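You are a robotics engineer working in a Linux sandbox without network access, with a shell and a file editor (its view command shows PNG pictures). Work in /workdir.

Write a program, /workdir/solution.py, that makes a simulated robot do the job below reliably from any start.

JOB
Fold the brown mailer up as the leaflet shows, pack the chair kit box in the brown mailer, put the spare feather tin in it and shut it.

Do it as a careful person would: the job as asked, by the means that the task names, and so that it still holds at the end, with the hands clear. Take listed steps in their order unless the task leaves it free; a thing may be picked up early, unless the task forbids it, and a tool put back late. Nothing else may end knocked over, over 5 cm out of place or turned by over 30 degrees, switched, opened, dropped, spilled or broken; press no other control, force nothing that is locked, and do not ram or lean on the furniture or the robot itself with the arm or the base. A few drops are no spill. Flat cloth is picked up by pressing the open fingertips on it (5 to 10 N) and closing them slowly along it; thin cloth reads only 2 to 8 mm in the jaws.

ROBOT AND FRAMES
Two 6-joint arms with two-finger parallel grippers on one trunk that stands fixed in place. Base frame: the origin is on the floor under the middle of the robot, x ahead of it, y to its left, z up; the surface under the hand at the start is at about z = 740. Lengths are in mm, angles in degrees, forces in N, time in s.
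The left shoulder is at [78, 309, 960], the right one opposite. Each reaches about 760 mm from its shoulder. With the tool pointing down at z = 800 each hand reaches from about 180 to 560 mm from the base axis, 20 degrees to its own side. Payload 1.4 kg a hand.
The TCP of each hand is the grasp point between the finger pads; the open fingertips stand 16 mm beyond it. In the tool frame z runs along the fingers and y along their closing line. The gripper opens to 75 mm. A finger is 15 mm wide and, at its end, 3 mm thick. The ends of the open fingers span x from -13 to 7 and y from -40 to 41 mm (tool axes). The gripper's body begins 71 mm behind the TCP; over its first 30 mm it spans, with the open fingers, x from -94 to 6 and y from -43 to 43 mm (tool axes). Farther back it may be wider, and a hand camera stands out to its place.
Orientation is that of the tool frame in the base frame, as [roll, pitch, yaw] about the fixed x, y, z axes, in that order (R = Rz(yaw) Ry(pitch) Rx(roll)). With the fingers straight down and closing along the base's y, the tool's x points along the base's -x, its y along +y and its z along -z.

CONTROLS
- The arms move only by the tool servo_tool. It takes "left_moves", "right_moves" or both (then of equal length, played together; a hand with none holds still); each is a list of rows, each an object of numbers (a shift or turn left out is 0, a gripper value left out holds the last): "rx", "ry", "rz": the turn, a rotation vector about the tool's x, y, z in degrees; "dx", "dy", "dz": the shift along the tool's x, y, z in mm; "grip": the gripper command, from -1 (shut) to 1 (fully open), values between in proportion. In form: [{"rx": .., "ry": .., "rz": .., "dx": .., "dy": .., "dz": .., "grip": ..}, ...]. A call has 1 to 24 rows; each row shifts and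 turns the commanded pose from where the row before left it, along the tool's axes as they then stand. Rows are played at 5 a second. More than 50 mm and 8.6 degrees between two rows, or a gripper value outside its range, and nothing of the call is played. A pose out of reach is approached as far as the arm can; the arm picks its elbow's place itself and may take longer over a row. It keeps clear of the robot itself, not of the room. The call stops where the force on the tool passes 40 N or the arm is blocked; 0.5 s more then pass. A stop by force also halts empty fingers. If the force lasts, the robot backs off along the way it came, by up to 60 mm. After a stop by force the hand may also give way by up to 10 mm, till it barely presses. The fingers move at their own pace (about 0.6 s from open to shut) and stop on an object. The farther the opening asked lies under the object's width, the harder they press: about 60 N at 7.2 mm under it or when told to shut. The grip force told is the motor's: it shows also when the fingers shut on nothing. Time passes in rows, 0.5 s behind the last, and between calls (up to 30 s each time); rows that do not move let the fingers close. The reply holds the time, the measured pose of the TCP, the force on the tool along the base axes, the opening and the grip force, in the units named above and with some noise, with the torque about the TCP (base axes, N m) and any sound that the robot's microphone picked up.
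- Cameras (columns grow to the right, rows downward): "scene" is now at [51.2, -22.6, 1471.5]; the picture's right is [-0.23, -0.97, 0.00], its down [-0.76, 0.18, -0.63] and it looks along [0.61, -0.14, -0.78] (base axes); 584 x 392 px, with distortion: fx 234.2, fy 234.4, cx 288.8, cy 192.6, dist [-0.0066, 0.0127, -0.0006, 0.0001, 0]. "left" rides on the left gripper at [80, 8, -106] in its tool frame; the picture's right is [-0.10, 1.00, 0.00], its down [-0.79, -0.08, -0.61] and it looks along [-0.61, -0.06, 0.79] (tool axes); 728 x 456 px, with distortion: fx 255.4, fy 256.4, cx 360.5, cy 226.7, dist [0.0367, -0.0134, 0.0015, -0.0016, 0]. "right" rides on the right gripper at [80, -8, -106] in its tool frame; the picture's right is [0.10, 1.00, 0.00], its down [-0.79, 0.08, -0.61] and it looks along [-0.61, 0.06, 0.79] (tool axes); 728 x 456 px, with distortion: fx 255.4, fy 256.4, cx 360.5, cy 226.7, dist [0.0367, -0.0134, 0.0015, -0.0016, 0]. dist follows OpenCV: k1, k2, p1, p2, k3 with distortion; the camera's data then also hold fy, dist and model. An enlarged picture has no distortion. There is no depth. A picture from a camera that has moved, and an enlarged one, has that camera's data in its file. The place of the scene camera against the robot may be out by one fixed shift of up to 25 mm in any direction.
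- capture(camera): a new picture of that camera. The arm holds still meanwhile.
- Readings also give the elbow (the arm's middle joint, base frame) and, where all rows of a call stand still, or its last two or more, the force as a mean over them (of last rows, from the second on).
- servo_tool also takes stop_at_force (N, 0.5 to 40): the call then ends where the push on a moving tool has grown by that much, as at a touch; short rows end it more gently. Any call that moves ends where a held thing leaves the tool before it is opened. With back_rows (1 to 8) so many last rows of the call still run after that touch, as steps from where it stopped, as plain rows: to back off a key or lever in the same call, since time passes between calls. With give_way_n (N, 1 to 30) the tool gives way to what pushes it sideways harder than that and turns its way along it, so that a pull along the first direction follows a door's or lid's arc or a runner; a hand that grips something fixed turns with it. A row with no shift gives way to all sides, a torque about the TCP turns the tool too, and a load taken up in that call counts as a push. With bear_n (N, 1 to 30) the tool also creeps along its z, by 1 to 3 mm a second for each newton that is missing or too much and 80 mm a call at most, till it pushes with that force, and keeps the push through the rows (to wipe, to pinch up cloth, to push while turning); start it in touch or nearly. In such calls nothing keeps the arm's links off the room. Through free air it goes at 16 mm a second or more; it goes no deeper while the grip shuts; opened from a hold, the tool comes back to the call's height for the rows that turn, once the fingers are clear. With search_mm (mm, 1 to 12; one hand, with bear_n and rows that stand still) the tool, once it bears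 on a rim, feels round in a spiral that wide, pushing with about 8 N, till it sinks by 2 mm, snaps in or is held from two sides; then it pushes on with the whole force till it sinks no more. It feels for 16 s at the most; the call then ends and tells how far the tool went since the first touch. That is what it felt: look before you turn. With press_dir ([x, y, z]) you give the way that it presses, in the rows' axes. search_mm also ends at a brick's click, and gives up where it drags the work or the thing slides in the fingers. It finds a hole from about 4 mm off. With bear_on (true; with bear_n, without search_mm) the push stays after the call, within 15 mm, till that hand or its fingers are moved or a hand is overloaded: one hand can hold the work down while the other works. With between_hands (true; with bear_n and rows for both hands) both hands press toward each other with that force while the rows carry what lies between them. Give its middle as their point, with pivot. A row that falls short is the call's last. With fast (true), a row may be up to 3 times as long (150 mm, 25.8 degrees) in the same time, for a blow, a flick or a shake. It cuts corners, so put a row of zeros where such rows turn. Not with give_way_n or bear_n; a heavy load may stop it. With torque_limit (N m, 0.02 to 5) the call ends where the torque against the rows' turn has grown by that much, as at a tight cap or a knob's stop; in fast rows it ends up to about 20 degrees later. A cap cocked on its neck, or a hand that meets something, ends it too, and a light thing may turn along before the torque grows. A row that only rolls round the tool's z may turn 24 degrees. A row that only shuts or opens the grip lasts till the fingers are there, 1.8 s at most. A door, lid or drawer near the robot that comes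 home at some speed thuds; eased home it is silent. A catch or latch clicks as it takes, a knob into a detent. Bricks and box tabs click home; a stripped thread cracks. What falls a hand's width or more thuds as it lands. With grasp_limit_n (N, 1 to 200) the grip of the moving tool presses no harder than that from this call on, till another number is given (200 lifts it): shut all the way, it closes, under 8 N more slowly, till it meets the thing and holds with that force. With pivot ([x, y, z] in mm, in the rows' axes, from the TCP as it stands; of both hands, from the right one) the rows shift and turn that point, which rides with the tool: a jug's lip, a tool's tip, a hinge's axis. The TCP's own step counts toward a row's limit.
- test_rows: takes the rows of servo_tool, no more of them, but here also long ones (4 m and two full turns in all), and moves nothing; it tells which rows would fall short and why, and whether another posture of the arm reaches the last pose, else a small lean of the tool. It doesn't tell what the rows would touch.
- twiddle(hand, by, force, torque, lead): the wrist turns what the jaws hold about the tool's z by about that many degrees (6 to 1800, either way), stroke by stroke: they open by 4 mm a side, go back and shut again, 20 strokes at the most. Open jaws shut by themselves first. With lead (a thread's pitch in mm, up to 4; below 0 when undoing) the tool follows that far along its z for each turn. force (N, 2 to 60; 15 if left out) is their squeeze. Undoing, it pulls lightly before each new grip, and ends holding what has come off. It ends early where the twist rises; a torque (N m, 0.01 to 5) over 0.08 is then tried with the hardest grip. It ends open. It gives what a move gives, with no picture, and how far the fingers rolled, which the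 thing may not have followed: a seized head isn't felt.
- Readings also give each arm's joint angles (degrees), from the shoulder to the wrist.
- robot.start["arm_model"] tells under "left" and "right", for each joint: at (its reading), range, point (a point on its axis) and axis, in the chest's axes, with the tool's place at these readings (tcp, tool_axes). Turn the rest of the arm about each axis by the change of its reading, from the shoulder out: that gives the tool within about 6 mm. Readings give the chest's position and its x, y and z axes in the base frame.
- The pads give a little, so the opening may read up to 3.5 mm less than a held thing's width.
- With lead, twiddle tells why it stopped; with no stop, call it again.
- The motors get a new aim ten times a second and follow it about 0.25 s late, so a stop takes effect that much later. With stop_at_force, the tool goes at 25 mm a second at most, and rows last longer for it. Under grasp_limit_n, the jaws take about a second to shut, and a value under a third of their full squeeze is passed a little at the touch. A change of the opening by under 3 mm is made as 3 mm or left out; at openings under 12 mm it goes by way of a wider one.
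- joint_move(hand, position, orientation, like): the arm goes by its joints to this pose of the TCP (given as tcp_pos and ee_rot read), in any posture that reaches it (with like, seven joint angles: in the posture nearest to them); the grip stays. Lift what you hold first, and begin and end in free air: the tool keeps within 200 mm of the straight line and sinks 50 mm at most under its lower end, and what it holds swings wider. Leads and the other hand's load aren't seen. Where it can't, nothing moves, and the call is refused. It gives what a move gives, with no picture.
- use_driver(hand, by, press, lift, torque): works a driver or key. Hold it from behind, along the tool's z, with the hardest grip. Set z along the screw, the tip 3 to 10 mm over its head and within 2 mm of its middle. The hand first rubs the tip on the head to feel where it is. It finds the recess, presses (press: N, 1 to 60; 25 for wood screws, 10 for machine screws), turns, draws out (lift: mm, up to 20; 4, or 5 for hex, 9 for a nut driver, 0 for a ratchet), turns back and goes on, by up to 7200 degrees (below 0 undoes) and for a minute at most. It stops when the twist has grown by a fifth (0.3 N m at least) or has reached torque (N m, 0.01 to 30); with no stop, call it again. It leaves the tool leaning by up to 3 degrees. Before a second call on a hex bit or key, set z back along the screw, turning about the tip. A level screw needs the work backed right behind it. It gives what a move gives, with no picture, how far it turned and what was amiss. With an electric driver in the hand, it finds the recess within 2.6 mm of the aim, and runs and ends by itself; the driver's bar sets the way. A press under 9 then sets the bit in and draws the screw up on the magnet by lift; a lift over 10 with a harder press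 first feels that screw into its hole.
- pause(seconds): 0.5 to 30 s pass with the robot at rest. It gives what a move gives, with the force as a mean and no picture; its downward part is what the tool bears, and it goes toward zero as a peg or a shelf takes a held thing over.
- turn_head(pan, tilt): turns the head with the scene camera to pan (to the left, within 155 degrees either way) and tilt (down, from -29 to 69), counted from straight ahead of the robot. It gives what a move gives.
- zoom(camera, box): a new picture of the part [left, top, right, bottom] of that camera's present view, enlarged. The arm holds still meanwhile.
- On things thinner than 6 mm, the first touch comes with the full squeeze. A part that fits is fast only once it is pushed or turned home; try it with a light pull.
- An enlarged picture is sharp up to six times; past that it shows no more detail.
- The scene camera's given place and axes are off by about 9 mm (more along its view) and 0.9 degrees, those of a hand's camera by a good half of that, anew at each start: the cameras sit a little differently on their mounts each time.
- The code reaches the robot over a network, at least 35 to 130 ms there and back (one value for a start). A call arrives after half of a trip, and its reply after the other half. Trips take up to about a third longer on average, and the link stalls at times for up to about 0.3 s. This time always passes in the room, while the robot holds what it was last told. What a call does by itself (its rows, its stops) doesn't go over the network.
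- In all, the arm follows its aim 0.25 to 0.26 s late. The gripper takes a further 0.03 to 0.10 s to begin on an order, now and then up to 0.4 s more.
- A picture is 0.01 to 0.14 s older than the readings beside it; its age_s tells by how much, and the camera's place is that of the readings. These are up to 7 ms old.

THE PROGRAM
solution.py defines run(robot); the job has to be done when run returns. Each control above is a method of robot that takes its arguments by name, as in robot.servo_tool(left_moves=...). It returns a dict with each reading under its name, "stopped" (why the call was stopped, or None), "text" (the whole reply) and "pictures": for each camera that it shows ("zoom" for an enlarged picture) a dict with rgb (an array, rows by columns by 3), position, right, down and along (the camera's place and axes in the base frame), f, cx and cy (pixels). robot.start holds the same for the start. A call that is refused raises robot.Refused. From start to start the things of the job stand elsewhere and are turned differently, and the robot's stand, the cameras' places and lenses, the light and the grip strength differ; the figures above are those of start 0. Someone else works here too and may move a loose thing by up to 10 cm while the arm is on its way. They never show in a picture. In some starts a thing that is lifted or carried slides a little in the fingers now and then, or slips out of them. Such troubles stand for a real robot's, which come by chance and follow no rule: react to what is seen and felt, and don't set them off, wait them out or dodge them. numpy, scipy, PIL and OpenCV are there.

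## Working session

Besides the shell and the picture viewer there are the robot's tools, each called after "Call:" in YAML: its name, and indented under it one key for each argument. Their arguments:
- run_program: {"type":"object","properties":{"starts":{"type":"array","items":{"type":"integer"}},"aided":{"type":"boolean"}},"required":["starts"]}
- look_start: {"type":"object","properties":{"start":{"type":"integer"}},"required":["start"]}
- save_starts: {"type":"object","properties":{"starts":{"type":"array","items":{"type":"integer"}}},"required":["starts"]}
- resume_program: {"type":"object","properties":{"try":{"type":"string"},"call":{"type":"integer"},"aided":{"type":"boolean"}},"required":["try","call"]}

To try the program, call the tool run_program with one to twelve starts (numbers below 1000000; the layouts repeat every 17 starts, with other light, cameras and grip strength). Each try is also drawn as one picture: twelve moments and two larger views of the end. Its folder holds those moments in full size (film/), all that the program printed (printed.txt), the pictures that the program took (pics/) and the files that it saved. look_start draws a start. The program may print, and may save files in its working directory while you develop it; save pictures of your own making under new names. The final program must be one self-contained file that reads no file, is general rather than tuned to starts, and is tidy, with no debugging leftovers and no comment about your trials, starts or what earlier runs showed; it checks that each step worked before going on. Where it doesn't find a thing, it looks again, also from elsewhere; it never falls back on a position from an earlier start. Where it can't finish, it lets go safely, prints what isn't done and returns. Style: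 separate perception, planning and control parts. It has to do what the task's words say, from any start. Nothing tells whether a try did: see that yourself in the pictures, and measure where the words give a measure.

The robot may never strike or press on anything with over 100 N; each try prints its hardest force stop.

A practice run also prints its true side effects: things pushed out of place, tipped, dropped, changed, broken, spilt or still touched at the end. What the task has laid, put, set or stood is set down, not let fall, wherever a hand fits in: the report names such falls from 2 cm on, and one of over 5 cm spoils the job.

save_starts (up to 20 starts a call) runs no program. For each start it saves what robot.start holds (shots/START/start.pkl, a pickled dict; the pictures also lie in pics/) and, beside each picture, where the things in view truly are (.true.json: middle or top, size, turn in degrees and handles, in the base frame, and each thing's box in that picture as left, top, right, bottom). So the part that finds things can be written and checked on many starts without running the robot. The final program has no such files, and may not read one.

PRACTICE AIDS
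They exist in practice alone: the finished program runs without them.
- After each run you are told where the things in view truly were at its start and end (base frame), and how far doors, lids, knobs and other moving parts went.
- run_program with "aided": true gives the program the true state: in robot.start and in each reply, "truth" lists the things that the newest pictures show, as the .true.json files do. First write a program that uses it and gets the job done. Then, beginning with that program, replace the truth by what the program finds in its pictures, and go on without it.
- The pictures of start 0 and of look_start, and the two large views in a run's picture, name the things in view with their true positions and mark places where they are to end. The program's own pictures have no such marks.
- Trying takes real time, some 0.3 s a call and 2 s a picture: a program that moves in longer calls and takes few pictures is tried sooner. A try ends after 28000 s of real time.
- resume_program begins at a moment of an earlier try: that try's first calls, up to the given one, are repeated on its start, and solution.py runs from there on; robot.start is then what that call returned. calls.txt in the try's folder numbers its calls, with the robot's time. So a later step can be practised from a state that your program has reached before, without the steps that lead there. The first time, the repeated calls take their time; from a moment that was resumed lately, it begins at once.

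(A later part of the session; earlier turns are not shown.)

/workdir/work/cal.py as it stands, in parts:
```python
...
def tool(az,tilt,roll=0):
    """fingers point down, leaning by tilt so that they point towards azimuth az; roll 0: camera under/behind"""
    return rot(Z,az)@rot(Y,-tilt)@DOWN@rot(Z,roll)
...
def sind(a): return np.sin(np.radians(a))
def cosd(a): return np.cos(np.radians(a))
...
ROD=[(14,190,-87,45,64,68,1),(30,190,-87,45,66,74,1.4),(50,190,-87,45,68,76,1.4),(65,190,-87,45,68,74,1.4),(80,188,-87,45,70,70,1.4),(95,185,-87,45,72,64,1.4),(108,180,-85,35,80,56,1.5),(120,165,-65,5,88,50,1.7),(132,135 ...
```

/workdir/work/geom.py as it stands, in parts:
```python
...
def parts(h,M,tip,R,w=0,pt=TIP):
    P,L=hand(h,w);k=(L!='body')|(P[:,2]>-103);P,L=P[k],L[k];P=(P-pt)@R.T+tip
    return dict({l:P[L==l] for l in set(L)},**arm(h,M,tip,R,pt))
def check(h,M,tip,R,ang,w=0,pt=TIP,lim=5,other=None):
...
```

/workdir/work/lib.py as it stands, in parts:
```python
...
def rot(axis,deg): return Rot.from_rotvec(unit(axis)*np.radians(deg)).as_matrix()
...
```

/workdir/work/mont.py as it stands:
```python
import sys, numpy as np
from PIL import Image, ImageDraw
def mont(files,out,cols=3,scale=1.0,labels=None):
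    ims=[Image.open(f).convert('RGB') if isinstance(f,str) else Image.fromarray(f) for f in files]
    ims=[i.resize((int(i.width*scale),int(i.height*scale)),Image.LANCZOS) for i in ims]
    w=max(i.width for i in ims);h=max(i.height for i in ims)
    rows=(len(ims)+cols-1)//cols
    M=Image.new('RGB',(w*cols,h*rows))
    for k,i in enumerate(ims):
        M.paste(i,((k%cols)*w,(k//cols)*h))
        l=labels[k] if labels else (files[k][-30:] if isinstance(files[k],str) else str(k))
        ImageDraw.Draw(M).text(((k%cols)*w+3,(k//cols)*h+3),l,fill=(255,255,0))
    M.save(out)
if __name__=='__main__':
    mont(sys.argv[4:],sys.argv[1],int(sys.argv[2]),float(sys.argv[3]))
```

View /workdir/work/m1.png

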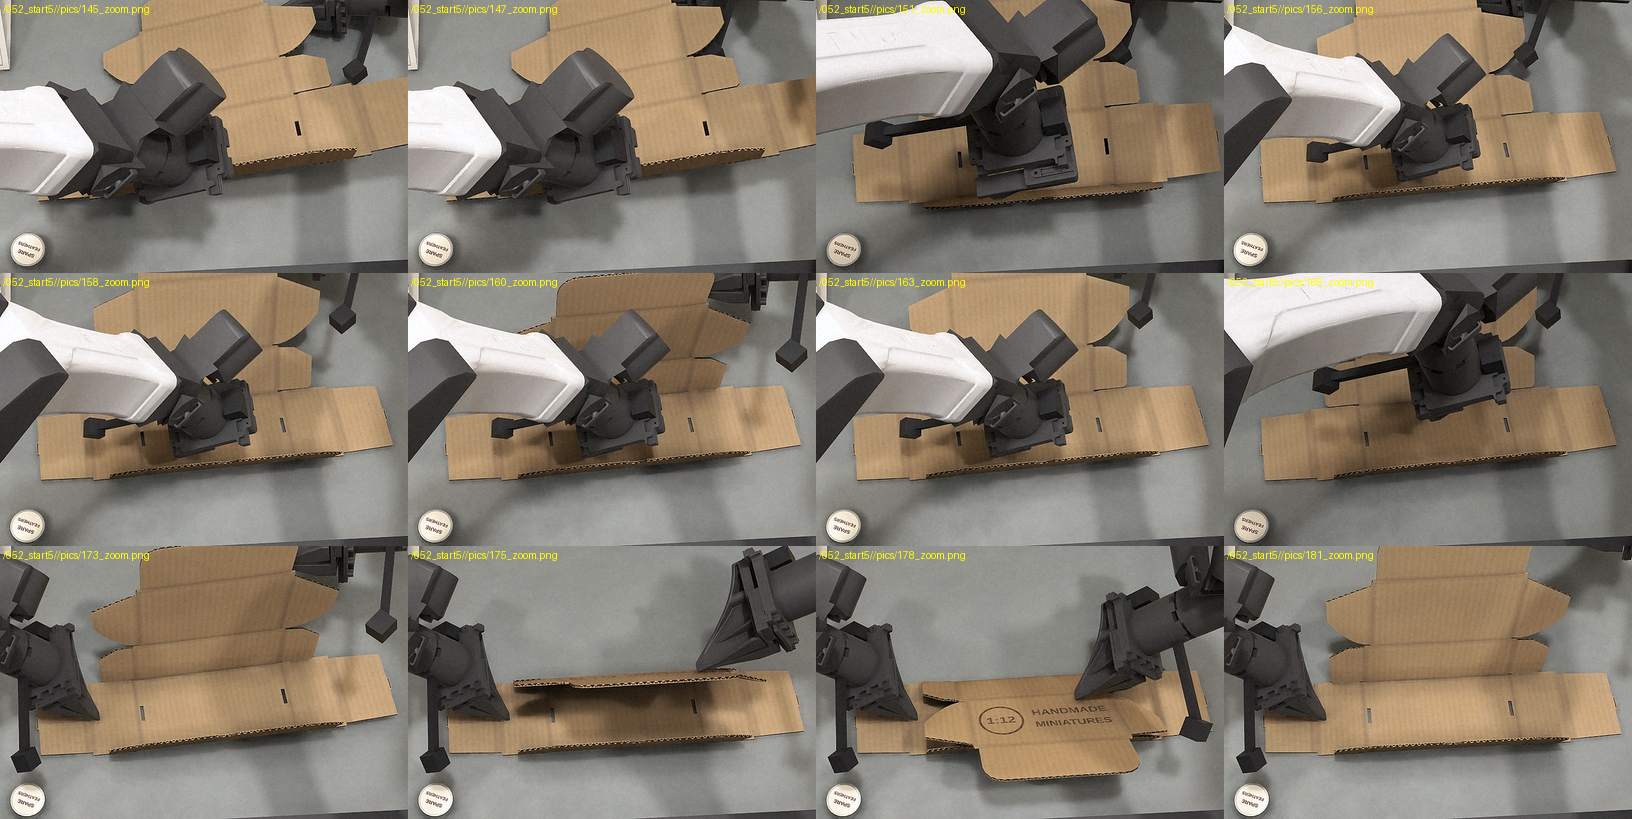

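```bash
cd /workdir
cat >> work/cal.py <<'E'
def earpt(end,side,wall,th,r,s,off=5):
    """end: -1 front, 1 back; side: 1 left"""
    e=np.array([end*cosd(wall),0,sind(wall)]);n=np.array([-end*sind(wall),0,cosd(wall)]);o=side*Y
    d=o*cosd(th)+n*sind(th);m=n*cosd(th)-o*sind(th)
    return np.array([51.5*end,100*side,1.5])+s*e+r*d-off*m,m
BEAR=[(-22,36,28,88,55),(10,36,28,88,55),(35,36,26,85,55),(60,36,24,78,55),(85,36,22,68,52),(110,36,20,58,50),(135,36,20,52,48),(158,36,20,48,46)]
FEAR=[(-30,36,28,75,50),(0,36,28,75,50),(30,36,26,75,50),(60,36,24,80,50),(85,36,22,85,50),(110,36,20,92,48),(135,36,20,98,46),(160,36,20,102,44)]
def earpath(end,side,wall,T,F=2):
    o=[]
    for th,r,s,az,tl in T:
        p,m=earpt(end,side,wall,th,r,s);o.append((p,tool(-side*az,tl,-side*90),F*m*(th>0)))
    return o
E
bash work/mk.sh; cat > work/t.py <<'E'
from geom import *
M=(np.array([339,-145,740.]),rot(Z,0))
H=parts('left',M,np.array([0,25,3]),tool(-90,22))
print(check('left',M,[0,25,3],tool(-90,22),dict(bw=70,fw=75)))
for k,(p,R,F) in zip(BEAR,earpath(1,-1,70,BEAR)): print(k[0],p,check('right',M,p,R,dict(bw=70,fw=75,rlwg=14,rbe=max(0,k[0])),other=H))
for k,(p,R,F) in zip(FEAR,earpath(-1,-1,75,FEAR)): print(k[0],p,check('right',M,p,R,dict(bw=70,fw=75,rbe=70,rfe=max(0,k[0])),other=H))
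for tilt in (20,30):
  for u in (0,-12):
    for lam,v,z,w in((20,-58,70,55),(10,-70,40,42),(0,-92,25,10)):
        R=rot(X,lam)@tool(0,tilt);pt=np.array([.5,w/2+1,16])
        print(tilt,u,lam,check('right',M,[u,v,z],R,dict(bw=80,fw=85,rbe=90,rfe=90,row=90,rwt=90,riw={20:0,10:45,0:90}[lam]),w=w,pt=pt,other=H,lim=3))
E
cd work; python3 t.py
```

```text
r57 p146 base/f+ -0@0 base/f- -0@0
-22 [  78.1 -131.5   21.6] r30 p158 rbe/f+ 4@25 other 129
10 [  59.8 -136.3   28.3] r30 p138 rbe/f+ -1@-0 rbe/f- -1@-0 other 123
35 [  44.8 -132.4   31.6] r36 p118 rbe/f+ -1@5 rbe/f- -0@-0 other 115
60 [  32.8 -122.3   33.9] r34 p96 rbe/f+ -1@0 rbe/f- 0@-0 other 104
85 [  25.7 -108.1   34.3] r36 p80 rbe/f+ 0@-0 rbe/f- 1@-0 other 91
110 [ 24.9 -92.4  32.4] r36 p74 rbe/f+ 1@0 rbe/f- 2@-0 other 78
135 [ 31.1 -78.1  30.2] r31 p78 rbe/f+ 2@-0 rbe/f- 3@-0 other 63
158 [ 41.3 -68.5  26.5] r30 p87 rbe/f+ 0@0 rbe/f- 1@-0 rwg/body 3 other 41
-30 [ -80.3 -128.7   22.8] r37 p13 rfe/f+ -1@21 rfe/f- 3@19 other 128
0 [ -63.6 -136.    27.3] r40 p18 rfe/f+ -1@6 rfe/f- -1@6 other 126
30 [ -45.  -133.7   30.2] r40 p25 rfe/f+ -1@6 rfe/f- -1@6 other 118
60 [ -30.  -122.3   32.1] r40 p39 rfe/f+ 1@-0 rfe/f- 2@0 other 105
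85 [ -23.  -108.1   31.9] r40 p51 rfe/f+ 2@0 rfe/f- 4@0 other 94
110 [-22.3 -92.4  30. ] r42 p62 rfe/f+ 0@-0 rfe/f- 2@-0 other 82
135 [-28.7 -78.1  28.3] r44 p64 rfe/f+ -0@-0 rfe/f- 1@0 rbe/f+ 3@57 rbe/f- -1@55 rwg/f- 5@65 other 63
160 [-40.2 -67.9  25.2] r46 p59 rfe/f+ -1@0 rfe/f- -0@0 rbe/f- -1@65 other 43
20 0 20 r33 p41 riw/f+ 0@-0 other 23
20 0 10 r33 p47 riw/f+ -1@0 other 23
20 0 0 r34 p54 rfe/f- 2@13 rbe/f- 2@19 row/f- -1@39 rwt/f+ 2@45 rwt/f- -1@45 riw/f+ 2@-0 other 15
20 -12 20 r31 p29 riw/f+ 0@-0 other 23
20 -12 10 r30 p37 riw/f+ -1@5 other 25
20 -12 0 r31 p44 rfe/f- 2@2 row/f- -1@27 rwt/f+ 2@45 rwt/f- -1@45 riw/f+ 2@-0 other 13
30 0 20 r22 p37 riw/f+ -0@0 other 22
30 0 10 r22 p46 riw/f+ -1@2 other 23
30 0 0 r23 p51 rfe/f- 2@39 row/f- -1@32 rwt/f+ 2@41 rwt/f- -1@41 riw/f+ 2@15 other 14
30 -12 20 r20 p26 riw/f+ -0@0 other 23
30 -12 10 r19 p35 riw/f+ -1@0 other 26
30 -12 0 r20 p41 rfe/f- 2@25 row/f- -1@2 rwt/f+ 2@41 rwt/f- -1@41 riw/f+ 2@34 other 15
```

```bash
cd /workdir; ls; wc -l work/*.py
```

```text
pics
runs
shots
solution.py
start0
work
  100 work/base.py
  217 work/cal.py
   17 work/e1.py
   88 work/geom.py
   24 work/kin.py
  317 work/lib.py
   15 work/mont.py
   11 work/t.py
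   52 work/vis.py
  841 total
```

```bash
cd /workdir/work; cat base.py; cat mk.sh z.sh
```

```text
import numpy as np, cv2, pickle
from scipy.spatial.transform import Rotation as Rot
np.set_printoptions(precision=1,suppress=True,linewidth=170)
def unit(v):
    v=np.asarray(v,float); return v/np.linalg.norm(v)
def rot(axis,deg): return Rot.from_rotvec(unit(axis)*np.radians(deg)).as_matrix()
def rpy(a): return Rot.from_euler('xyz',a,degrees=True).as_matrix()
def rvec(R): return np.degrees(Rot.from_matrix(R).as_rotvec())
def frame(z,x):
    z=unit(z); x=np.asarray(x,float); x=unit(x-z*(x@z)); return np.c_[x,np.cross(z,x),z]
X,Y,Z=np.eye(3)
DOWN=frame(-Z,-X)
SIDE={'left':1,'right':-1}
LIM=np.array([[-148,173],[-88,118],[2,175],[-88,88],[2,178],[-118,118]],float)
def fk(h,q,full=False):
    s=SIDE[h]
    R1=rot(Z,-s*q[0]); p2=np.array([60,300*s,960.])+R1@[20,0,0]
    R2=R1@rot(Y,q[1]); p3=p2+R2@[0,0,264]
    R3=R2@rot(Y,q[2]-90); p4=p3+R3@[245,0,60]
    R4=R3@rot(Y,q[3]); p5=p4+R4@[74,0,0]
    R5=R4@rot(Z,s*(q[4]-90)); R6=R5@rot(X,-s*q[5]); R=R6@np.array([[0,0,1],[0,1,0],[-1,0,0.]])
    p=p5+R@[44,0,166.3]
    if full: return p,R,np.array([[60,300*s,960.],p2,p3,p4,p5,p5]),np.array([-s*Z,R1@Y,R1@Y,R1@Y,s*R4@Z,-s*R5@X])
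    return p,R
def ik(h,p,R):
    s=SIDE[h]; W=p-R@[44,0,166.3]-[60,300*s,960.]
    a=np.degrees(np.arctan2(W[1],W[0])); R1=rot(Z,a); z=R1.T@R[:,2]
    yaw=np.degrees(np.arcsin(np.clip(z[1],-1,1))); th=np.degrees(np.arctan2(-z[2],z[0]))
    r=np.hypot(W[0],W[1])-20-74*np.cos(np.radians(th)); zz=W[2]+74*np.sin(np.radians(th))
    d=np.hypot(r,zz); L1=264; L2=np.hypot(245,60)
    if d>L1+L2-1: return None
    e=np.degrees(np.arccos((L1*L1+L2*L2-d*d)/(2*L1*L2))); b=np.degrees(np.arccos((L1*L1+d*d-L2*L2)/(2*L1*d)))
    q2=np.degrees(np.arctan2(r,zz))-b; q3=180-e+np.degrees(np.arctan2(60,245)); q4=th-q2-(q3-90)
    q4=(q4+180)%360-180
    R5=R1@rot(Y,th)@rot(Z,yaw); M=R5.T@R@np.array([[0,0,1],[0,1,0],[-1,0,0.]]).T
    q6=-s*np.degrees(np.arctan2(M[2,1],M[1,1]))
    return np.array([-s*a,q2,q3,q4,90+s*yaw,q6])
def margin(h,p,R):
    q=ik(h,p,R)
    return -99 if q is None else min((q-LIM[:,0]).min(),(LIM[:,1]-q).min())
def joints(r,h): return np.array(r[h+'_joint angles'])[[0,1,3,4,5,6]]
def pose(r,h): return np.array(r[h+'_tcp_pos']),rpy(r[h+'_ee_rot'])
def interp(a,b,step=30,turn=7,n=None):
    v=rvec(a[1].T@b[1])
    n=n or max(1,int(np.ceil(max(np.linalg.norm(b[0]-a[0])/step,np.linalg.norm(v)/turn))))
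    return [(a[0]+(b[0]-a[0])*k/n,a[1]@Rot.from_rotvec(np.radians(v)*k/n).as_matrix()) for k in range(1,n+1)]
def rows(a,path,grip=None):
    out=[]
    for b in path:
        d=a[1].T@(b[0]-a[0]); v=rvec(a[1].T@b[1])
        r=dict(zip(['dx','dy','dz','rx','ry','rz'],map(float,np.r_[d,v])))
        if grip is not None: r['grip']=grip
        out.append(r); a=b
    return out
def project(pic,P):
    Q=(np.atleast_2d(P)-pic['position'])@np.array([pic['right'],pic['down'],pic['along']]).T
    x,y=Q[:,0]/Q[:,2],Q[:,1]/Q[:,2]
    k1,k2,p1,p2,k3=pic.get('dist',[0]*5); r2=x*x+y*y; s=1+k1*r2+k2*r2*r2+k3*r2**3
    return np.c_[pic['cx']+pic['f']*(x*s+2*p1*x*y+p2*(r2+2*x*x)),pic['cy']+pic.get('fy',pic['f'])*(y*s+p1*(r2+2*y*y)+2*p2*x*y)]
def euler(R): return Rot.from_matrix(R).as_euler('xyz',degrees=True).tolist()
STD={h+'_'+k for h in SIDE for k in ['tcp_pos','ee_rot','force','ft_torque','width','gripper_force','joint angles','elbow','mean force']}|{'time_s','chest position','chest axes','head pan, tilt'}
class Bot:
    def __init__(s,robot):
        s.robot=robot; s.r=robot.start
        if 'left_tcp_pos' not in s.r: s.r=robot.pause(seconds=.5)
        s.cmd={h:pose(s.r,h) for h in SIDE}; s.log=[]; s.trace=[]
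    def play(s,paths,grip={},**kw):
        n=max(len(p) for p in paths.values())
        for i in range(0,n,24):
            args={}
            for h,p in paths.items():
                p=(list(p)+[p[-1]]*n)[:n][i:i+24]
                args[h+'_moves']=rows(s.cmd[h],p,grip.get(h)); s.cmd[h]=p[-1]
            s.r=s.robot.servo_tool(**args,**kw)
            s.trace.append((dict(s.cmd),{k:v for k,v in s.r.items() if k not in('pictures','truth')}))
            for l in s.r['text'].split('\n'):
                if l.split(':')[0] not in STD and 'allow a turn' not in l and not l.startswith('truth'): print('  >>',l[:200])
            if 'out of reach' in s.r['text']: s.save(); raise SystemExit('short')
            if s.r['stopped']:
                for h in paths: s.cmd[h]=pose(s.r,h)
                print('STOP',s.r['stopped']); break
        return s.r
    def go(s,h,p,R=None,grip=None,step=30,turn=7,**kw):
        R=s.cmd[h][1] if R is None else R
        return s.play({h:interp(s.cmd[h],(np.array(p,float),R),step,turn)},{h:grip},**kw)
    def gojoint(s,h,p,R,grip=None):
        q0=ik(h,*s.cmd[h]);q1=ik(h,np.array(p,float),R)
        n=1
        while True:
            path=[fk(h,q0+(q1-q0)*k/n) for k in range(n+1)]
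            if all(np.linalg.norm(a[0]-b[0])<40 and np.linalg.norm(rvec(a[1].T@b[1]))<8 for a,b in zip(path,path[1:])): break
            n+=1
        return s.play({h:path[1:]},{h:grip})
    def shot(s,cam,box=None,tag=''):
        r=s.robot.capture(camera=cam) if box is None else s.robot.zoom(camera=cam,box=[float(b) for b in box])
        pic=list(r['pictures'].values())[0]
        s.log.append(dict(cam=cam,tag=tag,pic=pic,r={k:v for k,v in s.r.items() if k!='pictures'},truth=r.get('truth')))
        s.truth=r.get('truth')
        return pic
    def save(s): pickle.dump(s.log,open('log.pkl','wb')); pickle.dump(s.trace,open('trace.pkl','wb'))
cd /workdir; cat work/base.py work/cal.py > work/lib.py; cat work/lib.py work/e1.py > solution.py; python3 -c "import ast;ast.parse(open('solution.py').read())"
cd /workdir; d=$(ls -d runs/*/ | tail -1); python3 work/mont.py work/m1.png ${1:-4} ${2:-0.7} $d/pics/*${3:-zoom}.png; tail -1 $d/calls.txt
```

```bash
cd /workdir/work; cat cal.py
```

```text
def grav(h,q):
    p,R,P,A=fk(h,q,True)
    ms=[(1.47,(P[1]+P[2])/2,1),(.98,(P[2]+P[3])/2,2),(.47,(P[3]+P[4])/2,3),(.4,P[4],4),(.7,p+R@[-40,0,-85],5)]
    return np.array([sum(m*9.81*np.cross(c-P[j],-Z)@A[j]/1000 for m,c,k in ms if k>=j) for j in range(6)])
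CAL={'left':np.array([[-0.44,0.08,0.13,0.88,0.24,1.28],[0,0.06,0.05,0.44,0.53,0.04],[0,0.03,0.05,0.03,0.05,0.38],[1.35,2.44,-5.2,-0.35,-0.46,-0.54],[4.65,-2.18,3.49,0.12,-1.31,-0.72]]),
'right':np.array([[-1.24,-0.24,0,3.34,-0.76,0.29],[0,0.05,0.08,0.32,0.04,-0.01],[0,-0.09,0,0.07,0.12,-0.07],[0.46,-1.21,2.81,-0.07,-0.07,0.14],[13.21,2.22,-1.46,-0.3,-0.68,1.16]])}
def true_of(h,T):
    x=CAL[h];q=ik(h,*T)
    if q is None: raise RuntimeError('reach %s %s'%(h,T[0]))
    g=grav(h,q);p,R=fk(h,q+x[0]+x[1]*g+x[2]*np.tanh(g/.05))
    Rb=Rot.from_rotvec(np.radians(x[4,3:])).as_matrix();c=np.array([333,-86,743.])
    return Rb@(p-c)+c+x[4,:3],Rb@R
def cmd_of(h,T):
    C=T
    for i in range(3):
        A=true_of(h,C);C=(C[0]+T[0]-A[0],T[1]@A[1].T@C[1])
    return C
KJ=np.array([85,70,75,18,19,20.])
TIP=np.array([.5,0,16])
class Bot2(Bot):
    def __init__(s,robot,M):
        super().__init__(robot); s.M=M; s.pt={h:TIP for h in SIDE}
    def restore(s,name):
        import glob
        tr=pickle.load(open(glob.glob('/workdir/runs/%s*/trace.pkl'%name)[0],'rb'))
        s.cmd=dict([c for c,r in tr if r['time_s']<=s.robot.start.get('time_s',s.r['time_s'])+.01][-1])
    def tip(s,h,cmd=False):
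        p,R=true_of(h,s.cmd[h] if cmd else pose(s.r,h)); return s.M[1].T@(p+R@s.pt[h]-s.M[0]),s.M[1].T@R
    def tocmd(s,h,T):
        R=s.M[1]@T[1]; return cmd_of(h,(s.M[0]+s.M[1]@T[0]-R@s.pt[h],R))
    def path(s,h,pts,step=30,turn=7):
        a=s.tip(h,True);out=[]
        for b in pts:
            b=(np.array(b[0],float),b[1]) if len(b)==2 else (np.array(b,float),a[1])
            out+=interp(a,b,step,turn);a=b
        out=[s.tocmd(h,T) for T in out]
        m=min(margin(h,*T) for T in out)
        if m<0: print('LIMIT',h,m)
        return out
    def loaded(s,h,T,F):
        C=s.tocmd(h,T);q=ik(h,*C);p,R,P,A=fk(h,q,True);t=p+R@s.pt[h];F=s.M[1]@F
        tau=np.array([A[j]@np.cross(t-P[j],F)/1000 for j in range(6)])
        return fk(h,q+np.degrees(tau/KJ))
    def fpath(s,h,pts,R,step=3):
        out=[];a=s.cmd[h]
        for p,F in pts:
            b=s.loaded(h,(np.array(p,float),R),np.array(F,float));out+=interp(a,b,step,4);a=b
        return out
    def fmv(s,h,pts,R,step=3,grip=None,**kw): return s.play({h:s.fpath(h,pts,R,step)},{h:grip},**kw)
    def mv(s,h,pts,step=30,grip=None,turn=7,**kw):
        return s.play({h:s.path(h,pts,step,turn)},{h:grip},**kw)
    def mv2(s,L,R,step=30,grip={},**kw):
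        return s.play({'left':s.path('left',L,step),'right':s.path('right',R,step)},grip,**kw)
    def jm(s,h,p,R,grip=None): return s.gojoint(h,*s.tocmd(h,(np.array(p,float),R)),grip=grip)
    def rep(s,h,tag=''):
        print(tag,h[0],'tip',s.tip(h)[0],'cmd',s.tip(h,True)[0],'F',s.M[1].T@s.r[h+'_force'],'w',s.r[h+'_width'],[l for l in s.r['text'].split('\n') if 'sound' in l or 'hear' in l])
    def look(s,tag='',w=66,c=(20,0,30)):
        if not hasattr(s,'sc'): s.sc=s.shot('scene')
        c=project(s.sc,s.M[0]+s.M[1]@c)[0]
        s.shot('scene',[c[0]-1.5*w,c[1]-w,c[0]+1.5*w,c[1]+w],tag); s.ang(tag)
    def ang(s,tag=''):
        if s.truth:
            o=[]
            for t in s.truth:
                n=t['name'].replace('brown mailer','').split()
                if 'now' in t:
                    if abs(t['now'])>.4:o.append(''.join(w[0] for w in n)+('g' if n[-1]=='wing' else '')+'=%.0f'%t['now'])
                elif not n: o.append('M%s %s t%s'%(t['centre'],t['yaw'],t['tilt']))
            print(tag,' '.join(o))
def tool(az,tilt,roll=0):
    """fingers point down, leaning by tilt so that they point towards azimuth az; roll 0: camera under/behind"""
    return rot(Z,az)@rot(Y,-tilt)@DOWN@rot(Z,roll)
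M5=(np.array([333,-86,740.]),rot(Z,-14.2))
def truthM(B,tag='M',cam='left'):
    B.shot(cam);t=[t for t in B.truth if t['name']=='brown mailer'][0]
    B.M=(np.array(t['centre'][:2]+[740.]),rot(Z,t['yaw']+90));B.ang(tag)
def edge_catch(B,h,p,d,R,N=6,gap=5,grip=-1):
    p=np.array(p,float);d=unit(d)
    B.mv(h,[(p-gap*d+12*Z,R)],grip=grip);B.mv(h,[p-gap*d-4*Z],step=4)
    zt=B.tip(h)[0][2];o=[]
    def st():
        t=B.tip(h)[0];o.append('%.1f/%.1f'%((t-p)@d,t[2]-zt));return t
    st()
    B.mv(h,[p+(zt-2.5)*Z,p+14*d+(zt-2)*Z],step=4);t=st();t[2]=zt
    B.fmv(h,[(t,N*d-3*Z)],R,step=4);t=st()
    print('zt %.1f'%zt,*o);return t
def sync(B,h):
    B.cmd[h]=pose(B.r,h)
def wait(B,h,n=2,grip=None,**kw): return B.play({h:[B.cmd[h]]*n},{h:grip},**kw)
def fposes(B,h,pts,step=8,turn=5):
    out=[];a=B.cmd[h]
    for p,R,F in pts:
        b=B.loaded(h,(np.array(p,float),R),np.array(F,float));out+=interp(a,b,step,turn);a=b
    return out
def stiff(B,h,p,R):
    C=B.tocmd(h,(np.array(p,float),R));q=ik(h,*C);p,R,P,A=fk(h,q,True);t=p+R@B.pt[h]
    J=B.M[1].T@np.array([np.cross(A[j],t-P[j]) for j in range(6)]).T
    return np.linalg.inv(J@np.diag(1/KJ/1000)@J.T)
def depth(B,h,p,R,W): return min(32,W/stiff(B,h,p,R)[2,2])
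def pinch_roll(B,h,E,d,R0,angles,w,W=20,F=10,clear=4,opening=75,dip=1.5,look=True,under=12):
    E=np.array(E,float);d=unit(d);ax=np.cross(Z,d);sg=np.sign(R0[:,1]@d)
    B.pt[h]=np.array([.5,sg*(opening/2+1),16])
    A=E+d*(opening+1-clear)+3*Z;R=rot(ax,-dip)@R0
    B.jm(h,A+30*Z,R,grip=opening/37.5-1);B.mv(h,[A+8*Z])
    B.mv(h,[A-depth(B,h,A,R,W)*Z],step=6)
    wait(B,h,5,(w-under)/37.5-1,grasp_limit_n=F);w=B.r[h+'_width']
    B.pt[h]=np.array([.5,sg*(w/2+1),16]);A=A-d*(opening-w)/2;B.rep(h,'shut')
    for a in angles:
        R=rot(ax,a)@R0
        B.mv(h,[(A-depth(B,h,A,R,W)*Z,R)],step=8,turn=4)
        if look: B.shot(h);B.ang('%d w%.1f g%.1f %s R%.1f'%(a,B.r[h+'_width'],B.r[h+'_gripper_force'],B.tip(h)[0],rvec(B.tip(h)[1]@R0.T)@ax))
        if B.r['stopped']: break
    wait(B,h,2,1);B.mv(h,[A+10*Z,(A+90*Z,R0)]);B.shot(h);B.ang('rel')
    return A
def hold(B,h,p,R,W=18,grip=-1):
    B.pt[h]=TIP;p=np.array(p,float)
    B.jm(h,p+50*Z,R,grip=grip);B.mv(h,[p+8*Z]);B.mv(h,[p-depth(B,h,p,R,W)*Z],step=7,grasp_limit_n=200)
def unhold(B,h,up=60):
    t,R=B.tip(h);B.mv(h,[t+5*Z],step=10);B.mv(h,[t+up*Z])
def sweep(B,h,c,out,R,angles,r=65,lap=14,F=5,tag=''):
    """c: point on hinge, out: direction of the flat flap; the tip carries the flap round"""
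    c=np.array(c,float);out=unit(out);pts=[]
    for a in angles:
        e=out*np.cos(np.radians(a))+Z*np.sin(np.radians(a));n=-out*np.sin(np.radians(a))+Z*np.cos(np.radians(a))
        p=c+r*e-lap*Z-1.5*n if a<=95 else c+(r-lap)*e-2*n
        f=n if a>72 else unit(-out+.33*Z)
        pts.append((p,R,F*f))
    B.play({h:fposes(B,h,pts,10)})
def crack(B,h,E,d,R0,passes,L=65,W=26,F=10,clear=4,dip=1.5,ff=0,turn=3):
    E=np.array(E,float);d=unit(d);ax=np.cross(Z,d);sg=np.sign(R0[:,1]@d);opening=min(75,L+clear+1);g=opening/37.5-1
    def pivot(w): B.pt[h]=np.array([.5,sg*(w/2+1),16]);return E+d*(w+1-(clear if w==opening else 0))+3*Z
    def press(A,R):
        K=stiff(B,h,A,R);o=-depth(B,h,A,R,W)*Z
        if ff:
            f=K@o;f-=d*(f@d-np.clip(f@d,-ff,ff));o=np.linalg.solve(K,f);o*=min(1,36/np.linalg.norm(o))
        return (A+o,R)
    A=pivot(opening);R=rot(ax,-dip)@R0
    B.jm(h,A+30*Z,R,grip=g);B.mv(h,[A+8*Z])
    for a in passes:
        A=pivot(opening);B.mv(h,[press(A,R)],step=7)
        wait(B,h,4,(L-4.5)/37.5-1,grasp_limit_n=28);w0=B.r[h+'_width']
        wait(B,h,2,-1,grasp_limit_n=F);w=B.r[h+'_width'];A=pivot(w)
        B.mv(h,[press(A,rot(ax,b)@R0) for b in np.linspace(0,a,int(a/8)+1)[1:]],step=8,turn=turn)
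        B.shot(h);B.ang('%d w%.1f>%.1f>%.1f g%.1f'%(a,w0,w,B.r[h+'_width'],B.r[h+'_gripper_force']))
        wait(B,h,2,g);B.mv(h,[(pivot(opening)+5*Z,R)],step=12)
    B.mv(h,[(A+70*Z,R0)],grasp_limit_n=200);B.shot(h);B.ang('rel')
def bear(B,h,p,R,W=20,F=(0,0,0),grip=-1,n=15):
    B.pt[h]=TIP;p=np.array(p,float)
    B.jm(h,p+50*Z,R,grip=grip);B.mv(h,[p+8*Z]);B.mv(h,[p-6*Z],step=7,grasp_limit_n=200)
    d=unit(np.linalg.solve(stiff(B,h,p,R),np.array(F,float)-W*Z))
    wait(B,h,n,bear_n=W,bear_on=True,press_dir=(R.T@d).tolist());print('d',d*10)
def hold(B,h,p,R,W=18,F=(0,0,0),grip=-1):
    B.pt[h]=TIP;p=np.array(p,float)
    B.jm(h,p+50*Z,R,grip=grip);B.mv(h,[p+8*Z])
    o=np.linalg.solve(stiff(B,h,p,R),np.array(F,float)-W*Z)*[.85,.85,1];o*=min(1,80/np.linalg.norm(o))
    B.mv(h,[p-4*Z,p+o],step=9,grasp_limit_n=200);B.held=p
def unhold(B,h,up=60):
    t=B.tip(h)[0];B.mv(h,[t-3*Z,t+5*Z],step=12);B.mv(h,[t+up*Z])
def sind(a): return np.sin(np.radians(a))
def cosd(a): return np.cos(np.radians(a))
def gval(w): return float(np.clip(w/37.5-1,-1,1))
def playg(B,h,path,grips,**kw):
    pre=interp(B.cmd[h],path[0])[:-1];path=pre+list(path);grips=[grips[0]]*len(pre)+list(grips)
    for i in range(0,len(path),24):
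        R=rows(B.cmd[h],path[i:i+24]);B.cmd[h]=path[i:i+24][-1]
        for r,g in zip(R,grips[i:]): r['grip']=g
        B.r=B.robot.servo_tool(**{h+'_moves':R},**kw);B.trace.append((dict(B.cmd),{k:v for k,v in B.r.items() if k not in('pictures','truth')}))
        for l in B.r['text'].split('\n'):
            if l.split(':')[0] not in STD and 'allow a turn' not in l and not l.startswith('truth'): print('  >>',l[:200])
        if B.r['stopped']: sync(B,h);break
def fold_over(B,h,C,d,R0,a,w0,keys,L=65,W=20,F=10,look=True,under=12):
    """C on crease, d inward; keys: (lean, wall angle)"""
    C=np.array(C,float);d=unit(d);ax=np.cross(Z,d);sg=np.sign(R0[:,1]@d);A=C+a*d+3*Z
    def width(lam,phi):
        return a*cosd(lam)+L*cosd(phi-lam)+1.5 if phi-lam<=90 else a*sind(phi)/sind(phi-lam)
    def at(lam,w,f,up=0):
        B.pt[h]=np.array([.5,sg*(w/2+1),16]);return B.loaded(h,(A+up*Z,rot(ax,lam)@R0),-f*Z)
    B.play({h:interp(B.cmd[h],at(0,w0,0,80))},{h:gval(w0)})
    B.play({h:interp(B.cmd[h],at(0,w0,0,6))+[at(0,w0,0,0),at(0,w0,0,-5),at(0,w0,1,-6)]+interp(at(0,w0,1,-6),at(0,w0,W),8)});B.rep(h,'press')
    lam,w=0,w0
    for group in keys:
        path=[];gr=[]
        for l2,phi in group:
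            w2=width(l2,phi);n=max(2,int(np.ceil(max(abs(l2-lam)/4.5,abs(w2-w)/4))))
            for k in range(1,n+1):
                wk=w+(w2-w)*k/n;path.append(at(lam+(l2-lam)*k/n,wk,W));gr.append(gval(wk-under))
            lam,w=l2,w2
        playg(B,h,path,gr,grasp_limit_n=F)
        if look: B.shot(h);B.ang('%s w%.1f/%.1f g%.1f %s'%(group[-1],w,B.r[h+'_width'],B.r[h+'_gripper_force'],B.tip(h)[0]))
    n=5;path=[at(lam,w+(75-w)*k/n,W*(1-k/n*.7)) for k in range(1,n+1)];gr=[gval(w+(75-w)*k/n) for k in range(1,n+1)]
    path+=[at(lam,75,0,3),at(lam,75,0,25),at(lam,75,0,55)];path+=interp(path[-1],at(0,75,0,80))
    playg(B,h,path,gr+[1]*40);B.shot(h);B.ang('rel')
    return [t['now'] for t in B.truth if t['name']=='brown mailer front wall'][0]
def updM(B):
    t=[t for t in B.truth if t['name']=='brown mailer'][0]
    B.M=(np.array(t['centre'][:2]+[740.]),rot(Z,t['yaw']+90))

def ang(B,n): return [t['now'] for t in B.truth if t['name']=='brown mailer '+n][0]
def lidpt(a,r,v,off=6):
    return np.array([51.5,v,1.5])+r*np.array([cosd(a),0,sind(a)])-off*np.array([-sind(a),0,cosd(a)])
def lidn(a): return np.array([-sind(a),0,cosd(a)])
def rod(a,r,v,s,az,tl,F,off=0):
    R=tool(az,tl,90);n=lidn(a);t=(2.5+s*.25)*abs(R[:,1]@n)+6*abs(R[:,0]@n)
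    return lidpt(a,r,v,1.5+t+off)+s*R[:,2],R,F*n
ROD=[(14,190,-87,45,64,68,1),(30,190,-87,45,66,74,1.4),(50,190,-87,45,68,76,1.4),(65,190,-87,45,68,74,1.4),(80,188,-87,45,70,70,1.4),(95,185,-87,45,72,64,1.4),(108,180,-85,35,80,56,1.5),(120,165,-65,5,88,50,1.7),(132,135,-58,0,88,46,2),(144,110,-55,0,88,42,2.5),(156,90,-55,0,88,38,3)]
def earpt(end,side,wall,th,r,s,off=5):
    """end: -1 front, 1 back; side: 1 left"""
    e=np.array([end*cosd(wall),0,sind(wall)]);n=np.array([-end*sind(wall),0,cosd(wall)]);o=side*Y
    d=o*cosd(th)+n*sind(th);m=n*cosd(th)-o*sind(th)
    return np.array([51.5*end,100*side,1.5])+s*e+r*d-off*m,m
BEAR=[(-22,36,28,88,55),(10,36,28,88,55),(35,36,26,85,55),(60,36,24,78,55),(85,36,22,68,52),(110,36,20,58,50),(135,36,20,52,48),(158,36,20,48,46)]
FEAR=[(-30,36,28,75,50),(0,36,28,75,50),(30,36,26,75,50),(60,36,24,80,50),(85,36,22,85,50),(110,36,20,92,48),(135,36,20,98,46),(160,36,20,102,44)]
def earpath(end,side,wall,T,F=2):
    o=[]
    for th,r,s,az,tl in T:
        p,m=earpt(end,side,wall,th,r,s);o.append((p,tool(-side*az,tl,-side*90),F*m*(th>0)))
    return o
```

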